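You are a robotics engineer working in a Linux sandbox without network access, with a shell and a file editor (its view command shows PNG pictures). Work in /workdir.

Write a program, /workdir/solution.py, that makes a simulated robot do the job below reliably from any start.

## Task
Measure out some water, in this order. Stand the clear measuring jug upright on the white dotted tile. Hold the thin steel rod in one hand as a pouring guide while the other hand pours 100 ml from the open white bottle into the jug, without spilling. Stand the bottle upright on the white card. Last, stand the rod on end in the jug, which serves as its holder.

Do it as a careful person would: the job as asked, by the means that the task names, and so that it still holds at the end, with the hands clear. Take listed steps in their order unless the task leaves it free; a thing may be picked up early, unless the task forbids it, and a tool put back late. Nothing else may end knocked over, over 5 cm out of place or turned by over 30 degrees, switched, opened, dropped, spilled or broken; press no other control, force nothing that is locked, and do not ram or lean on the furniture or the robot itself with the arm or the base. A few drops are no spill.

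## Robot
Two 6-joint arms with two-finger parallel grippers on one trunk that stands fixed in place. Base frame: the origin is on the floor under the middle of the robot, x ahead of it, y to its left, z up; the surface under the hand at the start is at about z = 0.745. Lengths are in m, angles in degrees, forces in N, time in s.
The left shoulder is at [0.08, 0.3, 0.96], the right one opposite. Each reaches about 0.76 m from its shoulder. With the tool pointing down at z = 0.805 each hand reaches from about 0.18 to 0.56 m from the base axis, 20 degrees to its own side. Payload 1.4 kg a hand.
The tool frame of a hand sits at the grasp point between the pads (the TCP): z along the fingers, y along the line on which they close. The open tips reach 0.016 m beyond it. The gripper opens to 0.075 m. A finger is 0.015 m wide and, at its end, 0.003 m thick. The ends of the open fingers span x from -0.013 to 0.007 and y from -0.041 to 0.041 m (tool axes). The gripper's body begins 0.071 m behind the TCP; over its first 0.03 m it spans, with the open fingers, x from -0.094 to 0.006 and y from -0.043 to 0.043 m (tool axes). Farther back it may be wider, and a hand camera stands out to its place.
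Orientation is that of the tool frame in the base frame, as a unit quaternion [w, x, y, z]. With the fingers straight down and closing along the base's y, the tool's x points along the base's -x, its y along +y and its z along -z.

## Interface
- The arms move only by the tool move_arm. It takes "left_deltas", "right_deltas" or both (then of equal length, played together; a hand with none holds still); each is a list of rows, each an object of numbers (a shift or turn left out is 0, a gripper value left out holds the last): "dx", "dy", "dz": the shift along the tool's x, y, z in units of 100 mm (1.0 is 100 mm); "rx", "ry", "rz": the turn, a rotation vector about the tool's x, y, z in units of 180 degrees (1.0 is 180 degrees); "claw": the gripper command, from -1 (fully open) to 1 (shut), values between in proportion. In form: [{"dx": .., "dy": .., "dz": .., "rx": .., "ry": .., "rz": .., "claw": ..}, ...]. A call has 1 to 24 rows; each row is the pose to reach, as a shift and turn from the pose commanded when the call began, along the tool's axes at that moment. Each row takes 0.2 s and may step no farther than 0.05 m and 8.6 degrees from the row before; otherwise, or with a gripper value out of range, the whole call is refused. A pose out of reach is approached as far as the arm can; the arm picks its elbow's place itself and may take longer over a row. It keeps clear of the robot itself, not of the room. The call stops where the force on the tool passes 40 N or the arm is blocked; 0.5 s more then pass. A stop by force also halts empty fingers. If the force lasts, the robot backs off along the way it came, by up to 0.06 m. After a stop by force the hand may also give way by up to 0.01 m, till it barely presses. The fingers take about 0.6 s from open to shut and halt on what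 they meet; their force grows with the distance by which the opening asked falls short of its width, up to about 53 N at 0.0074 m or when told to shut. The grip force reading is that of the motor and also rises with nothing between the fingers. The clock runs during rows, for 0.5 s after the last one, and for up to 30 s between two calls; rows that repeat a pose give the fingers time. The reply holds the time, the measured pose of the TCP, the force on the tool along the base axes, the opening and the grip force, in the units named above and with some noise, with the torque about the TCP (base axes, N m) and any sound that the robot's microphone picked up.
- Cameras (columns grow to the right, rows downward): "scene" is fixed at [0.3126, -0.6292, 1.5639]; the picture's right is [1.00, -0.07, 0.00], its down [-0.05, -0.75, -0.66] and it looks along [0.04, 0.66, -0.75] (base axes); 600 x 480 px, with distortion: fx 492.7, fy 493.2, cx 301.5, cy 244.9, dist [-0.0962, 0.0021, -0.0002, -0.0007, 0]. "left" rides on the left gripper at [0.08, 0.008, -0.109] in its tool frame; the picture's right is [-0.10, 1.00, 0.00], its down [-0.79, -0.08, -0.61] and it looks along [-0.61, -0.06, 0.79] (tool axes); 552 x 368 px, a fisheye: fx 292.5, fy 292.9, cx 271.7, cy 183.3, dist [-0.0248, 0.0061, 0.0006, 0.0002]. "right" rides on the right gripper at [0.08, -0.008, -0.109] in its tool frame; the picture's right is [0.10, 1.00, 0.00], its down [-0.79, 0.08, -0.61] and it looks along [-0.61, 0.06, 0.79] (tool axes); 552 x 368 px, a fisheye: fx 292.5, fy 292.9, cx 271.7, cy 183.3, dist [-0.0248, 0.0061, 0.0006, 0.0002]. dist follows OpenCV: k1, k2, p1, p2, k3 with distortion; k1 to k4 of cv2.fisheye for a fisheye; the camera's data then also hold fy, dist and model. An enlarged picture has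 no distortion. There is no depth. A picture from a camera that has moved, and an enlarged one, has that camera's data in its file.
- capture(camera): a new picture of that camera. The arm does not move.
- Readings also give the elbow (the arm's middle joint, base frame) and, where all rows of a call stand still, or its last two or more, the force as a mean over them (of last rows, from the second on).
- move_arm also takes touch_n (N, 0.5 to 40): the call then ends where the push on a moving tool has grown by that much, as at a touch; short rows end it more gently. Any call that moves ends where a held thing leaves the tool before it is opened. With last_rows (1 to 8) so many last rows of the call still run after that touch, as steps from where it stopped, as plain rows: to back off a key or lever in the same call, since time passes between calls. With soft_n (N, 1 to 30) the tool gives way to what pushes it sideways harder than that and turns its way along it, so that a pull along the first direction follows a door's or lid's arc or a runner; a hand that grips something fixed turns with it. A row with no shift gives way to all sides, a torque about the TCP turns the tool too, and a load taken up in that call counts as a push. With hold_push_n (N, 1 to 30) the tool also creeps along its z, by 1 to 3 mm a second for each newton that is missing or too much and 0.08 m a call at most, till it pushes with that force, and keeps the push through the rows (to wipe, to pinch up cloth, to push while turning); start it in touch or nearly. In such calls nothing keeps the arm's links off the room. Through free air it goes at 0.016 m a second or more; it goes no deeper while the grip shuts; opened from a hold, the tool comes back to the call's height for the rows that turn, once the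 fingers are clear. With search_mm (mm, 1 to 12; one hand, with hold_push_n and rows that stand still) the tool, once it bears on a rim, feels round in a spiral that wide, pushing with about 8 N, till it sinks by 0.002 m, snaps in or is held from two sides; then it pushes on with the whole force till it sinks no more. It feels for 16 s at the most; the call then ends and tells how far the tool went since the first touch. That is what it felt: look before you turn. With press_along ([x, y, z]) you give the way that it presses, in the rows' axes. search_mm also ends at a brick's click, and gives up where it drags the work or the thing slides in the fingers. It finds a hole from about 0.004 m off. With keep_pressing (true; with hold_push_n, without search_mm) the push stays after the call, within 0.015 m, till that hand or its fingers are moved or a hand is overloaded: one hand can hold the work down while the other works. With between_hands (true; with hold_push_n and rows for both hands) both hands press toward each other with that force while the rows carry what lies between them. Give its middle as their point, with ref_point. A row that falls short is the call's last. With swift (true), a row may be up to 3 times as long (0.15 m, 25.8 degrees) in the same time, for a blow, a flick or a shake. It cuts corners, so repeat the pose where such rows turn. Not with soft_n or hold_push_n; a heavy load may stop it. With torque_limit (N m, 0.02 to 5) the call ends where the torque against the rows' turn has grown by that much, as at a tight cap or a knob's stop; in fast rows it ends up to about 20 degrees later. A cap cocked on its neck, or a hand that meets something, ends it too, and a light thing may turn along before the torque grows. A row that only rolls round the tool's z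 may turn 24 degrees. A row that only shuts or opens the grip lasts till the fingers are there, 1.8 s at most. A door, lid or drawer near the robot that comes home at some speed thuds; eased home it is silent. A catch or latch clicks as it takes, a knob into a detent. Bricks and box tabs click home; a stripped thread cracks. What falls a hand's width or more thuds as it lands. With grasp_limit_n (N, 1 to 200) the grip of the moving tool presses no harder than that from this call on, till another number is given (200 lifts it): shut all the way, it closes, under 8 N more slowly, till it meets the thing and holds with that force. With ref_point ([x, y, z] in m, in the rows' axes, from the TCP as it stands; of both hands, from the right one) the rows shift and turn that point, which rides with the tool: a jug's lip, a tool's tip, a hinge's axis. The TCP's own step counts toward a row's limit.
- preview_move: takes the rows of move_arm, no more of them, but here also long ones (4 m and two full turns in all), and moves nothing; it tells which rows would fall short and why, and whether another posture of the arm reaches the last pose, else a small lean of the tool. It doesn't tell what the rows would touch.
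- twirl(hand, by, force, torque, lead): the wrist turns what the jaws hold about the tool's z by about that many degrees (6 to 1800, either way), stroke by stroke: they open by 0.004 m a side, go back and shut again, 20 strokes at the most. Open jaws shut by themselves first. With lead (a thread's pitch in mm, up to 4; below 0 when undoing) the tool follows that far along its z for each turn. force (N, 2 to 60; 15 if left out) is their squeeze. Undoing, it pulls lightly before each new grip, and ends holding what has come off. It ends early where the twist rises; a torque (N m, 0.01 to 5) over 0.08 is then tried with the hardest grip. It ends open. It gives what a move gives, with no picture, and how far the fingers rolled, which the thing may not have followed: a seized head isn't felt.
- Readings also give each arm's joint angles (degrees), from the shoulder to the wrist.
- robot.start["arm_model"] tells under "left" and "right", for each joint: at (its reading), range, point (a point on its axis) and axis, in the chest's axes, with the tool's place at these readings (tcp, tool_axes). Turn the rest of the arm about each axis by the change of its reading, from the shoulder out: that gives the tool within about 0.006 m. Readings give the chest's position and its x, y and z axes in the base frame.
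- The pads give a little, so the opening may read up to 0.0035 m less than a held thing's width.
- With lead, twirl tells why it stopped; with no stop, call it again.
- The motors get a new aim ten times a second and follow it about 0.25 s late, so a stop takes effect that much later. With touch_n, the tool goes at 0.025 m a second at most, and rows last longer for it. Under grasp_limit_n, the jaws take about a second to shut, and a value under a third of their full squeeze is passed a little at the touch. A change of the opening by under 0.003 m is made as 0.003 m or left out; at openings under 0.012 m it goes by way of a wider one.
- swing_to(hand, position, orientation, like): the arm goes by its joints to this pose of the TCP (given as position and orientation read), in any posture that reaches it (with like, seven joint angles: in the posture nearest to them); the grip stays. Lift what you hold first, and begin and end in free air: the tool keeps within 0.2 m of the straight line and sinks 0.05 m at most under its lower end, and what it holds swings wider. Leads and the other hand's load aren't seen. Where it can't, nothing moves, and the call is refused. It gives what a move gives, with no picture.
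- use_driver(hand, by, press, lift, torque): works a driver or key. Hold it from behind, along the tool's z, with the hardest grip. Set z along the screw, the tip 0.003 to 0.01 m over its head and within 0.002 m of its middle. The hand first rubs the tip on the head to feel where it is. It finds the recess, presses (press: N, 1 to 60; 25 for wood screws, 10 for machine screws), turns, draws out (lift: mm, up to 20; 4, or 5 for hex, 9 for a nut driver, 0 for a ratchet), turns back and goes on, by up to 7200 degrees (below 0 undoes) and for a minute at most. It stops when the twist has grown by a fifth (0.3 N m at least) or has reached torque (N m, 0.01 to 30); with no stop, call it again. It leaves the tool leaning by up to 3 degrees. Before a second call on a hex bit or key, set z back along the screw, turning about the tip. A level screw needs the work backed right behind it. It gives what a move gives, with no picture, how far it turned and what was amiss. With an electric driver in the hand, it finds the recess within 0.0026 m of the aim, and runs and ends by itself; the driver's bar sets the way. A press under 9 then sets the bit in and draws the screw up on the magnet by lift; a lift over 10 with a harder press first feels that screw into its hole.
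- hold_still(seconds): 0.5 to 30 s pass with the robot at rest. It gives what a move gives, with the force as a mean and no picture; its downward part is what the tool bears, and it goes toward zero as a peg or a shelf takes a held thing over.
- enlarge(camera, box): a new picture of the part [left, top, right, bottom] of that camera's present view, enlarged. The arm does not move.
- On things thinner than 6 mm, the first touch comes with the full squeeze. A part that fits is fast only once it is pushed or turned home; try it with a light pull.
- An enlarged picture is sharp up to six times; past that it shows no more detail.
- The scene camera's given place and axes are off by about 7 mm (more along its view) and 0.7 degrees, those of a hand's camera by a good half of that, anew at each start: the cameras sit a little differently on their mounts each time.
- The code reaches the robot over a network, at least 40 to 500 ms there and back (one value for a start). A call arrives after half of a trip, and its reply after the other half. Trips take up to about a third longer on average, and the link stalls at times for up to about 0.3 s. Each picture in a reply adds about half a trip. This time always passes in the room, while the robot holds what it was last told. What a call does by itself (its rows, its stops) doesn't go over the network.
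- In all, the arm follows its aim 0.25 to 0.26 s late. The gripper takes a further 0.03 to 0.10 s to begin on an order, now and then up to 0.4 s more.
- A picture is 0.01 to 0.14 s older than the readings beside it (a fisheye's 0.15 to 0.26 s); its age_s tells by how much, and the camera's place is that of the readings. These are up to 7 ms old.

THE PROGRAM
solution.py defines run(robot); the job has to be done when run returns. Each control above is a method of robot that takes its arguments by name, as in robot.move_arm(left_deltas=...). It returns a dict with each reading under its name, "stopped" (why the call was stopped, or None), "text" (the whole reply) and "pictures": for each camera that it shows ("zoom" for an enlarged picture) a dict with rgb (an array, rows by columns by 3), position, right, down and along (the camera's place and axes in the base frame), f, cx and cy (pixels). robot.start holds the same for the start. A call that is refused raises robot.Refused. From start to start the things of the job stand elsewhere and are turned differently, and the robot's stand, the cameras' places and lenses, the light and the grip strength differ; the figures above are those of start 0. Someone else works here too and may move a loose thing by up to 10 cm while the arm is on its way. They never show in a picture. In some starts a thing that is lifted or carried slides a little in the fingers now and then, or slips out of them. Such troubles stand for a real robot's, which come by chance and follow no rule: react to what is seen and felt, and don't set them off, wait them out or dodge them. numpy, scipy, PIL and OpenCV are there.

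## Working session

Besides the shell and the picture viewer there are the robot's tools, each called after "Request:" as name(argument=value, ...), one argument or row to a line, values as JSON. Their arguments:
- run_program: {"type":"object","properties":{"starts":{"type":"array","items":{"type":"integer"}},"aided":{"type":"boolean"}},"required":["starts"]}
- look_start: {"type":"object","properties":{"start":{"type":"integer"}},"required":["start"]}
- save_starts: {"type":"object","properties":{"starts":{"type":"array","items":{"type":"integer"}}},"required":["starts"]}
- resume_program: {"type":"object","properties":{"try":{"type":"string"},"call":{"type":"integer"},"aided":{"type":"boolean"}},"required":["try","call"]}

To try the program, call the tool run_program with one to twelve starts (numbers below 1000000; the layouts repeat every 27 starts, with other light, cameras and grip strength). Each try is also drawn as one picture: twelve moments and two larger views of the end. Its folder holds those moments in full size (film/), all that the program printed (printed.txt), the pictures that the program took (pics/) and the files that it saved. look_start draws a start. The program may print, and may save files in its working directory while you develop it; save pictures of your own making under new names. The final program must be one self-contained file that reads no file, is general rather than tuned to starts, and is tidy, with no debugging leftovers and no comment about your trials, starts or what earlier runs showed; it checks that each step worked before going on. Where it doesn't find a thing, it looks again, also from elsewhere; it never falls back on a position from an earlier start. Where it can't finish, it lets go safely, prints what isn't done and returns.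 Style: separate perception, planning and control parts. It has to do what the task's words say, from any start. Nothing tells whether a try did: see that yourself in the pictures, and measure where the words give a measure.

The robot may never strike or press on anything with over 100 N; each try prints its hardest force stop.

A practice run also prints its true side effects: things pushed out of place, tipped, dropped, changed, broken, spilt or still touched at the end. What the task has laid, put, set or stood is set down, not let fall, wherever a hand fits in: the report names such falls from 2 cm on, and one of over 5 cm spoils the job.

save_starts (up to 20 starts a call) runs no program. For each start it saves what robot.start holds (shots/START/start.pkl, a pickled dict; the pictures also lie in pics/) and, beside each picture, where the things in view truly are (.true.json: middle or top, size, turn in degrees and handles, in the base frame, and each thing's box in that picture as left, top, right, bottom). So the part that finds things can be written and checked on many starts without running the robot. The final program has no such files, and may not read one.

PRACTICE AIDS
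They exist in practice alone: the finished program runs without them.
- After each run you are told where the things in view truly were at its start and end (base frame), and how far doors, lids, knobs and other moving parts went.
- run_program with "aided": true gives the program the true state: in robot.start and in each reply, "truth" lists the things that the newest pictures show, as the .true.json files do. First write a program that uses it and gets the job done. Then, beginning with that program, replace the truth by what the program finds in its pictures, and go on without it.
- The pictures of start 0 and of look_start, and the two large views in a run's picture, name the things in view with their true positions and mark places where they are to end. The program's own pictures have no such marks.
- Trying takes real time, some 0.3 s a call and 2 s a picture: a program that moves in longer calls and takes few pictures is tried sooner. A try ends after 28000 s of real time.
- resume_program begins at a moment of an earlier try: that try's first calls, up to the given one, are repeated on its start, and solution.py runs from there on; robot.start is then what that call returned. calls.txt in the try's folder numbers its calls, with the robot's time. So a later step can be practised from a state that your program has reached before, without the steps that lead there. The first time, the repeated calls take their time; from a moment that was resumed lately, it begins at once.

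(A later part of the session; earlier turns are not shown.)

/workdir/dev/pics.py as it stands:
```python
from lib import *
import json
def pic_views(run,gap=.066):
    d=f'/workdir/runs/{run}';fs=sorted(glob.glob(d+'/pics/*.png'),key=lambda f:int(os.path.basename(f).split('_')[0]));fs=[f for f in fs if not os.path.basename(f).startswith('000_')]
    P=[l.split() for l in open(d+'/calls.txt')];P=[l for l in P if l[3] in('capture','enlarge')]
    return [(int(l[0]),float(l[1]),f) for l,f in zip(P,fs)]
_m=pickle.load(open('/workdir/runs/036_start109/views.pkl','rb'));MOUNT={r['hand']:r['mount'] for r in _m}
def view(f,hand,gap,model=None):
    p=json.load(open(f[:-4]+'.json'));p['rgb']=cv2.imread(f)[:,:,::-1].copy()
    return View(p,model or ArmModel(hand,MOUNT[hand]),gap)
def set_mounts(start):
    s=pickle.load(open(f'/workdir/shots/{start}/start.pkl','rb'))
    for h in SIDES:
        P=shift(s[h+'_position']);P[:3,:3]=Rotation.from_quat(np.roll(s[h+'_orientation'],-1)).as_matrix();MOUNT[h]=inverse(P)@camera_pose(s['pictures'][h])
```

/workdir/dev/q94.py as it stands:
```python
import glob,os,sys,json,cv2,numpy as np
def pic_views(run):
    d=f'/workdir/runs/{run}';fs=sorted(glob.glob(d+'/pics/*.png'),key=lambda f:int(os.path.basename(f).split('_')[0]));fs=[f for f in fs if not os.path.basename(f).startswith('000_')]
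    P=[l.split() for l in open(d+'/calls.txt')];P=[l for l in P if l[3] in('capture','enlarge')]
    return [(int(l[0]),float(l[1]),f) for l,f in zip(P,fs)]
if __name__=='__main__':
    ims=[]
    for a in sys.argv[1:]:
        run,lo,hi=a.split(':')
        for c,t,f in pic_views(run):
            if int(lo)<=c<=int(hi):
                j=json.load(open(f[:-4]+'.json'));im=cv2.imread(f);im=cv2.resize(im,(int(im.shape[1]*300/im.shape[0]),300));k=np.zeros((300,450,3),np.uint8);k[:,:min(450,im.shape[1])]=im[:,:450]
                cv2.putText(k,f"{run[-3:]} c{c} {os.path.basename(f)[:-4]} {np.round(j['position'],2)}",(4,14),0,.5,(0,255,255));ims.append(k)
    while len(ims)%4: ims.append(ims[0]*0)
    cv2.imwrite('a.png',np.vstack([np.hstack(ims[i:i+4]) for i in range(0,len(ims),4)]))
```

Request:
run_program(
  starts=[268,269,270,271,272,273,274,276],
)

```text
start 268: the program ran to its end; ended at 1128 s after 664 calls; force stops 0; side effects: none; picture: runs/047_start268/film.png
truly, at the start (base frame, m): measuring jug middle [0.514, 0.095, 0.817], turned -132.0 degrees; calibration tile middle [0.321, 0.029, 0.753], turned 76.0 degrees; extension bar middle [0.264, 0.239, 0.754], turned -81.0 degrees; water bottle middle [0.298, -0.169, 0.839], turned -95.0 degrees; index card middle [0.476, -0.127, 0.746], turned 34.0 degrees; bottle cap middle [0.53, 0.32, 0.753], turned 0.0 degrees
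truly, at the end (base frame, m): measuring jug middle [0.312, 0.028, 0.833], turned 174.0 degrees; calibration tile middle [0.321, 0.029, 0.753], turned 76.0 degrees; extension bar middle [0.294, 0.015, 0.839], turned -172.0 degrees; water bottle middle [0.478, -0.13, 0.841], turned -85.0 degrees; index card middle [0.477, -0.125, 0.746], turned 34.0 degrees; bottle cap middle [0.53, 0.32, 0.753], turned 0.0 degrees
truly, parts that move: right wall cupboard door turns from 0 (shut) to 108 (open) degrees: 0 at the start, 0 to 0 on the way, 0 at the end
The jug holds about 100 ml.

start 269: the program ran to its end; ended at 1375 s after 808 calls; force stops 0; side effects: none; picture: runs/047_start269/film.png
truly, at the start (base frame, m): measuring jug middle [0.611, 0.078, 0.817], turned -175.0 degrees; calibration tile middle [0.393, -0.113, 0.753], turned -154.0 degrees; extension bar middle [0.422, 0.032, 0.754], turned -179.0 degrees; water bottle middle [0.397, -0.243, 0.839], turned 30.0 degrees; index card middle [0.601, -0.214, 0.746], turned -97.0 degrees; bottle cap middle [0.63, 0.27, 0.753], turned 0.0 degrees
truly, at the end (base frame, m): measuring jug middle [0.379, -0.101, 0.833], turned 156.0 degrees; calibration tile middle [0.393, -0.113, 0.753], turned -155.0 degrees; extension bar middle [0.387, -0.075, 0.84], turned 101.0 degrees; water bottle middle [0.601, -0.217, 0.841], turned 53.0 degrees; index card middle [0.604, -0.212, 0.746], turned -97.0 degrees; bottle cap middle [0.63, 0.27, 0.753], turned 0.0 degrees
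truly, parts that move: right wall cupboard door turns from 0 (shut) to 108 (open) degrees: 0 at the start, 0 to 0 on the way, 0 at the end; left wall cupboard door turns from 0 (shut) to 108 (open) degrees: 0 at the start, 0 to 0 on the way, 0 at the end
Trouble in standing the jug on the tile: the jug is no longer where it was.
Trouble in standing the bottle on the card: move_arm: stopped in row 14 (left hand): the held thing left the tool; the commanded pose is now the measured one.
The jug holds about 99 ml.

start 270: the program ran to its end; ended at 1091 s after 542 calls; force stops 0; side effects: none; picture: runs/047_start270/film.png
truly, at the start (base frame, m): measuring jug middle [0.571, -0.065, 0.817], turned -155.0 degrees; calibration tile middle [0.317, -0.067, 0.753], turned 104.0 degrees; extension bar middle [0.356, 0.167, 0.754], turned 127.0 degrees; water bottle middle [0.391, -0.187, 0.839], turned 163.0 degrees; index card middle [0.517, -0.262, 0.746], turned -20.0 degrees; bottle cap middle [0.58, 0.27, 0.753], turned 0.0 degrees
truly, at the end (base frame, m): measuring jug middle [0.308, -0.064, 0.833], turned 150.0 degrees; calibration tile middle [0.317, -0.067, 0.753], turned 104.0 degrees; extension bar middle [0.29, -0.061, 0.84], turned 158.0 degrees; water bottle middle [0.522, -0.262, 0.841], turned -175.0 degrees; index card middle [0.521, -0.26, 0.746], turned -20.0 degrees; bottle cap middle [0.58, 0.27, 0.753], turned 0.0 degrees
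truly, parts that move: right wall cupboard door turns from 0 (shut) to 108 (open) degrees: 0 at the start, 0 to 0 on the way, 0 at the end
The jug holds about 100 ml.

start 271: the program ran to its end; ended at 993 s after 592 calls; force stops 0; side effects: none; picture: runs/047_start271/film.png
truly, at the start (base frame, m): measuring jug middle [0.572, 0.129, 0.817], turned 175.0 degrees; calibration tile middle [0.337, -0.001, 0.753], turned -1.0 degrees; extension bar middle [0.362, 0.138, 0.754], turned -64.0 degrees; water bottle middle [0.406, -0.137, 0.839], turned 104.0 degrees; index card middle [0.587, -0.107, 0.746], turned -23.0 degrees; bottle cap middle [0.63, 0.32, 0.753], turned 0.0 degrees
truly, at the end (base frame, m): measuring jug middle [0.333, 0.008, 0.833], turned 121.0 degrees; calibration tile middle [0.337, -0.001, 0.753], turned -1.0 degrees; extension bar middle [0.309, -0.013, 0.84], turned -173.0 degrees; water bottle middle [0.588, -0.105, 0.841], turned 149.0 degrees; index card middle [0.588, -0.105, 0.746], turned -23.0 degrees; bottle cap middle [0.63, 0.32, 0.753], turned 0.0 degrees
truly, parts that move: right wall cupboard door turns from 0 (shut) to 108 (open) degrees: 0 at the start, 0 to 0 on the way, 0 at the end; left wall cupboard door turns from 0 (shut) to 108 (open) degrees: 0 at the start, 0 to 0 on the way, 0 at the end
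The jug holds about 99 ml.

start 272: the program ran to its end; ended at 1109 s after 741 calls; force stops 0; side effects: none; picture: runs/047_start272/film.png
truly, at the start (base frame, m): measuring jug middle [0.693, 0.128, 0.817], turned -102.0 degrees; calibration tile middle [0.419, -0.056, 0.753], turned -33.0 degrees; extension bar middle [0.493, 0.323, 0.754], turned 129.0 degrees; water bottle middle [0.37, -0.209, 0.839], turned -85.0 degrees; index card middle [0.63, -0.234, 0.746], turned 92.0 degrees; bottle cap middle [0.68, 0.32, 0.753], turned 0.0 degrees
truly, at the end (base frame, m): measuring jug middle [0.404, -0.055, 0.833], turned 174.0 degrees; calibration tile middle [0.419, -0.056, 0.753], turned -33.0 degrees; extension bar middle [0.404, -0.028, 0.84], turned 121.0 degrees; water bottle middle [0.63, -0.235, 0.841], turned -73.0 degrees; index card middle [0.632, -0.233, 0.746], turned 91.0 degrees
truly, parts that move: right wall cupboard door turns from 0 (shut) to 108 (open) degrees: 0 at the start, 0 to 0 on the way, 0 at the end
The jug holds about 99 ml.

start 273: the program ran to its end; ended at 854 s after 529 calls; force stops 0; side effects: none; picture: runs/047_start273/film.png
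truly, at the start (base frame, m): measuring jug middle [0.463, 0.044, 0.817], turned 127.0 degrees; calibration tile middle [0.258, -0.081, 0.753], turned 99.0 degrees; extension bar middle [0.26, 0.28, 0.754], turned 164.0 degrees; water bottle middle [0.389, -0.218, 0.839], turned 91.0 degrees; index card middle [0.533, -0.201, 0.746], turned -76.0 degrees; bottle cap middle [0.53, 0.32, 0.753], turned 0.0 degrees
truly, at the end (base frame, m): measuring jug middle [0.269, -0.073, 0.833], turned 50.0 degrees; calibration tile middle [0.258, -0.081, 0.753], turned 99.0 degrees; extension bar middle [0.229, -0.075, 0.84], turned 159.0 degrees; water bottle middle [0.537, -0.2, 0.841], turned 119.0 degrees; index card middle [0.534, -0.2, 0.746], turned -76.0 degrees; bottle cap middle [0.53, 0.32, 0.753], turned 0.0 degrees
truly, parts that move: right wall cupboard door turns from 0 (shut) to 108 (open) degrees: 0 at the start, 0 to 0 on the way, 0 at the end; left wall cupboard door turns from 0 (shut) to 108 (open) degrees: 0 at the start, 0 to 0 on the way, 0 at the end
The jug holds about 98 ml.

start 274: the program ran to its end; ended at 1099 s after 596 calls; force stops 0; side effects: none; picture: runs/047_start274/film.png
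truly, at the start (base frame, m): measuring jug middle [0.48, -0.065, 0.817], turned -108.0 degrees; calibration tile middle [0.293, -0.015, 0.753], turned 148.0 degrees; extension bar middle [0.386, 0.193, 0.754], turned -70.0 degrees; water bottle middle [0.278, -0.231, 0.839], turned -140.0 degrees; index card middle [0.573, -0.24, 0.746], turned -7.0 degrees; bottle cap middle [0.58, 0.27, 0.753], turned 0.0 degrees
truly, at the end (base frame, m): measuring jug middle [0.289, -0.025, 0.833], turned -106.0 degrees; calibration tile middle [0.293, -0.015, 0.753], turned 148.0 degrees; extension bar middle [0.267, -0.017, 0.839], turned -175.0 degrees; water bottle middle [0.573, -0.25, 0.841], turned -177.0 degrees; index card middle [0.575, -0.24, 0.746], turned -7.0 degrees; bottle cap middle [0.58, 0.27, 0.753], turned 0.0 degrees
truly, parts that move: right wall cupboard door turns from 0 (shut) to 108 (open) degrees: 0 at the start, 0 to 0 on the way, 0 at the end
The jug holds about 101 ml.

start 276: the program ran to its end; ended at 934 s after 602 calls; force stops 0; side effects: none; picture: runs/047_start276/film.png
truly, at the start (base frame, m): measuring jug middle [0.55, 0.135, 0.817], turned -111.0 degrees; calibration tile middle [0.452, -0.06, 0.753], turned 7.0 degrees; extension bar middle [0.41, 0.32, 0.754], turned 113.0 degrees; water bottle middle [0.436, -0.221, 0.839], turned 175.0 degrees; index card middle [0.642, -0.145, 0.746], turned 33.0 degrees; bottle cap middle [0.63, 0.32, 0.753], turned 0.0 degrees
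truly, at the end (base frame, m): measuring jug middle [0.444, -0.056, 0.833], turned 177.0 degrees; calibration tile middle [0.452, -0.06, 0.753], turned 7.0 degrees; extension bar middle [0.427, -0.05, 0.84], turned 165.0 degrees; water bottle middle [0.646, -0.145, 0.841], turned -137.0 degrees; index card middle [0.643, -0.145, 0.746], turned 34.0 degrees; bottle cap middle [0.63, 0.32, 0.753], turned 0.0 degrees
truly, parts that move: right wall cupboard door turns from 0 (shut) to 108 (open) degrees: 0 at the start, 0 to 0 on the way, 0 at the end
The jug holds about 98 ml.
```

```bash
cd /workdir/dev; export OMP_NUM_THREADS=1 OPENBLAS_NUM_THREADS=1; cd ../runs; R=$(ls -d 047_*); cd ../dev; python q102.py $R; python - <<'EOF'
import cv2,numpy as np,glob,os
from q94 import pic_views
ims=[]
for d in sorted(glob.glob('/workdir/runs/047_*')):
    r=os.path.basename(d);V=[v for v in pic_views(r) if 'zoom' in v[2]]
    k=cv2.resize(cv2.imread(V[-1][2]),(360,360));cv2.putText(k,r[-3:],(4,18),0,.7,(0,255,255),2);ims.append(k)
cv2.imwrite('b.png',np.vstack([np.hstack(ims[i:i+4]) for i in range(0,len(ims),4)]))
EOF
cd ..; md5sum solution.py dev/final_v4.py
```

```text
047_start268 1 dots 41 edge 106 h 0.341 r 51.51 ml [99. 99. 99.] 100
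047_start269 1 dots 43 edge 106 h 0.318 r 51.70 ml [ 99. 100.  99.] 99
047_start270 1 dots 39 edge 109 h 0.338 r 51.52 ml [97. 99. 98.] 100
047_start271 1 dots 43 edge 102 h 0.343 r 51.46 ml [96. 97. 98.] 99
047_start272 1 dots 42 edge 98 h 0.338 r 51.41 ml [95. 96. 95.] 99
047_start273 1 dots 43 edge 107 h 0.365 r 51.28 ml [97. 96. 97.] 98
047_start274 1 dots 38 edge 99 h 0.351 r 51.29 ml [92. 93. 94.] 101
047_start276 1 dots 40 edge 92 h 0.344 r 51.49 ml [99. 99. 99.] 98
f81766bba6c5f002ec2ecaf42c2add88  solution.py
f81766bba6c5f002ec2ecaf42c2add88  dev/final_v4.py
```

View /workdir/dev/b.png

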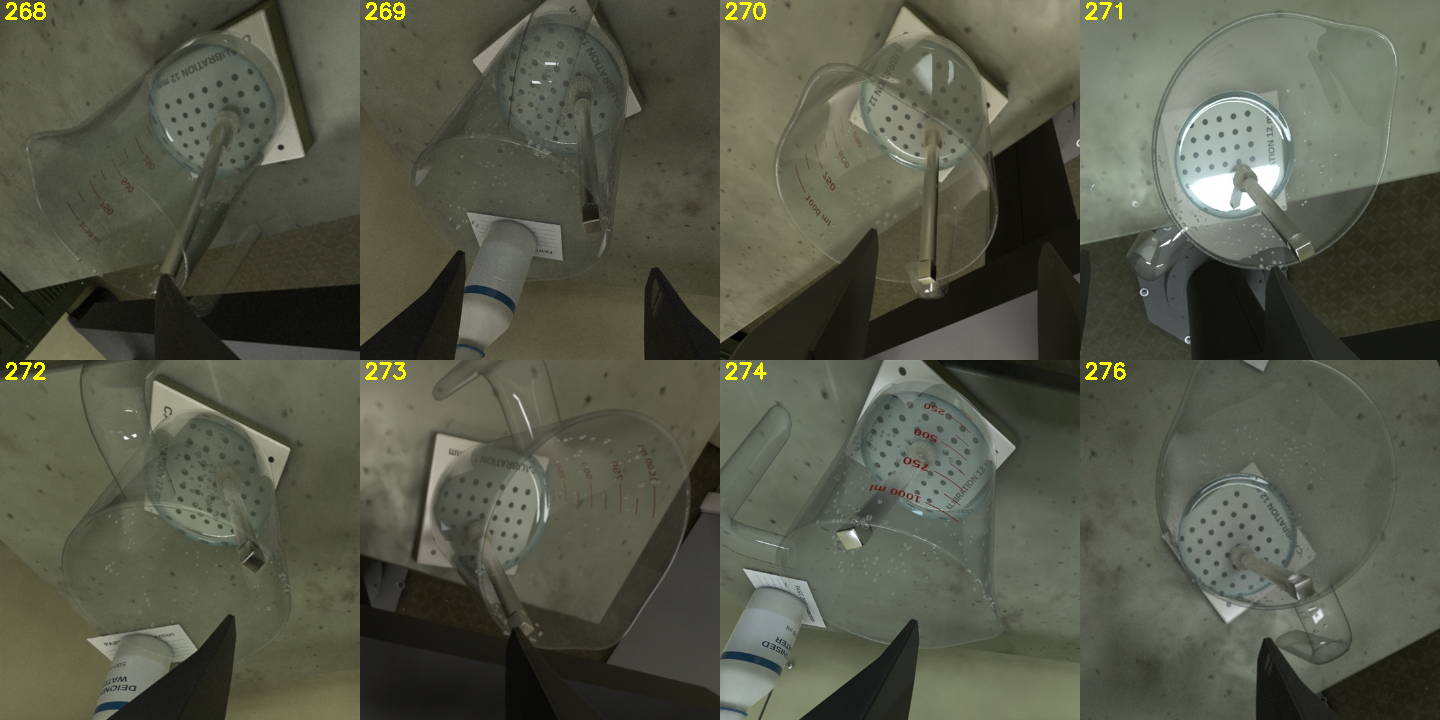

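View /workdir/runs/047_start269/film.png

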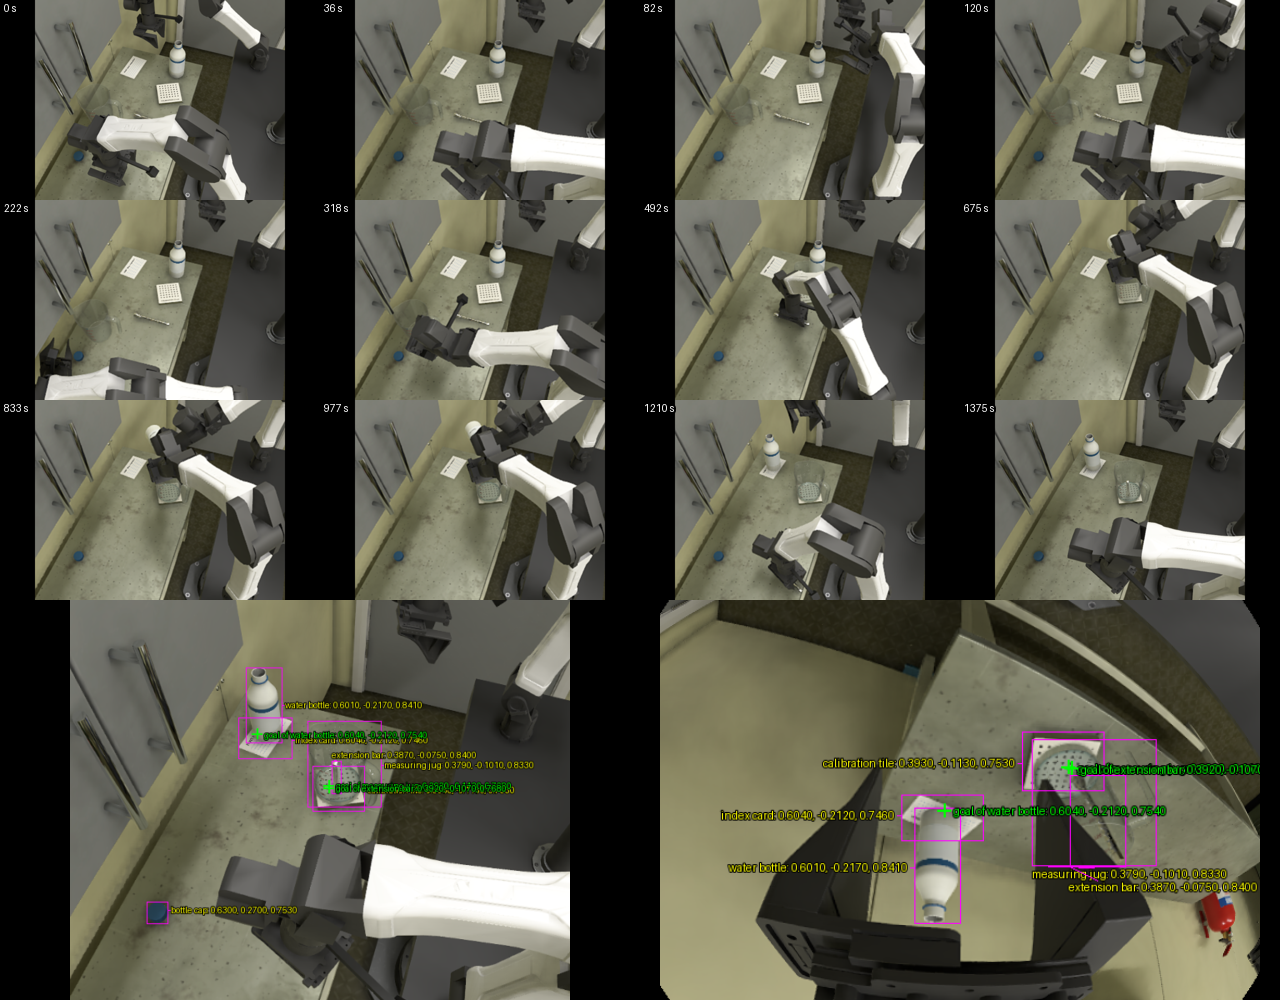

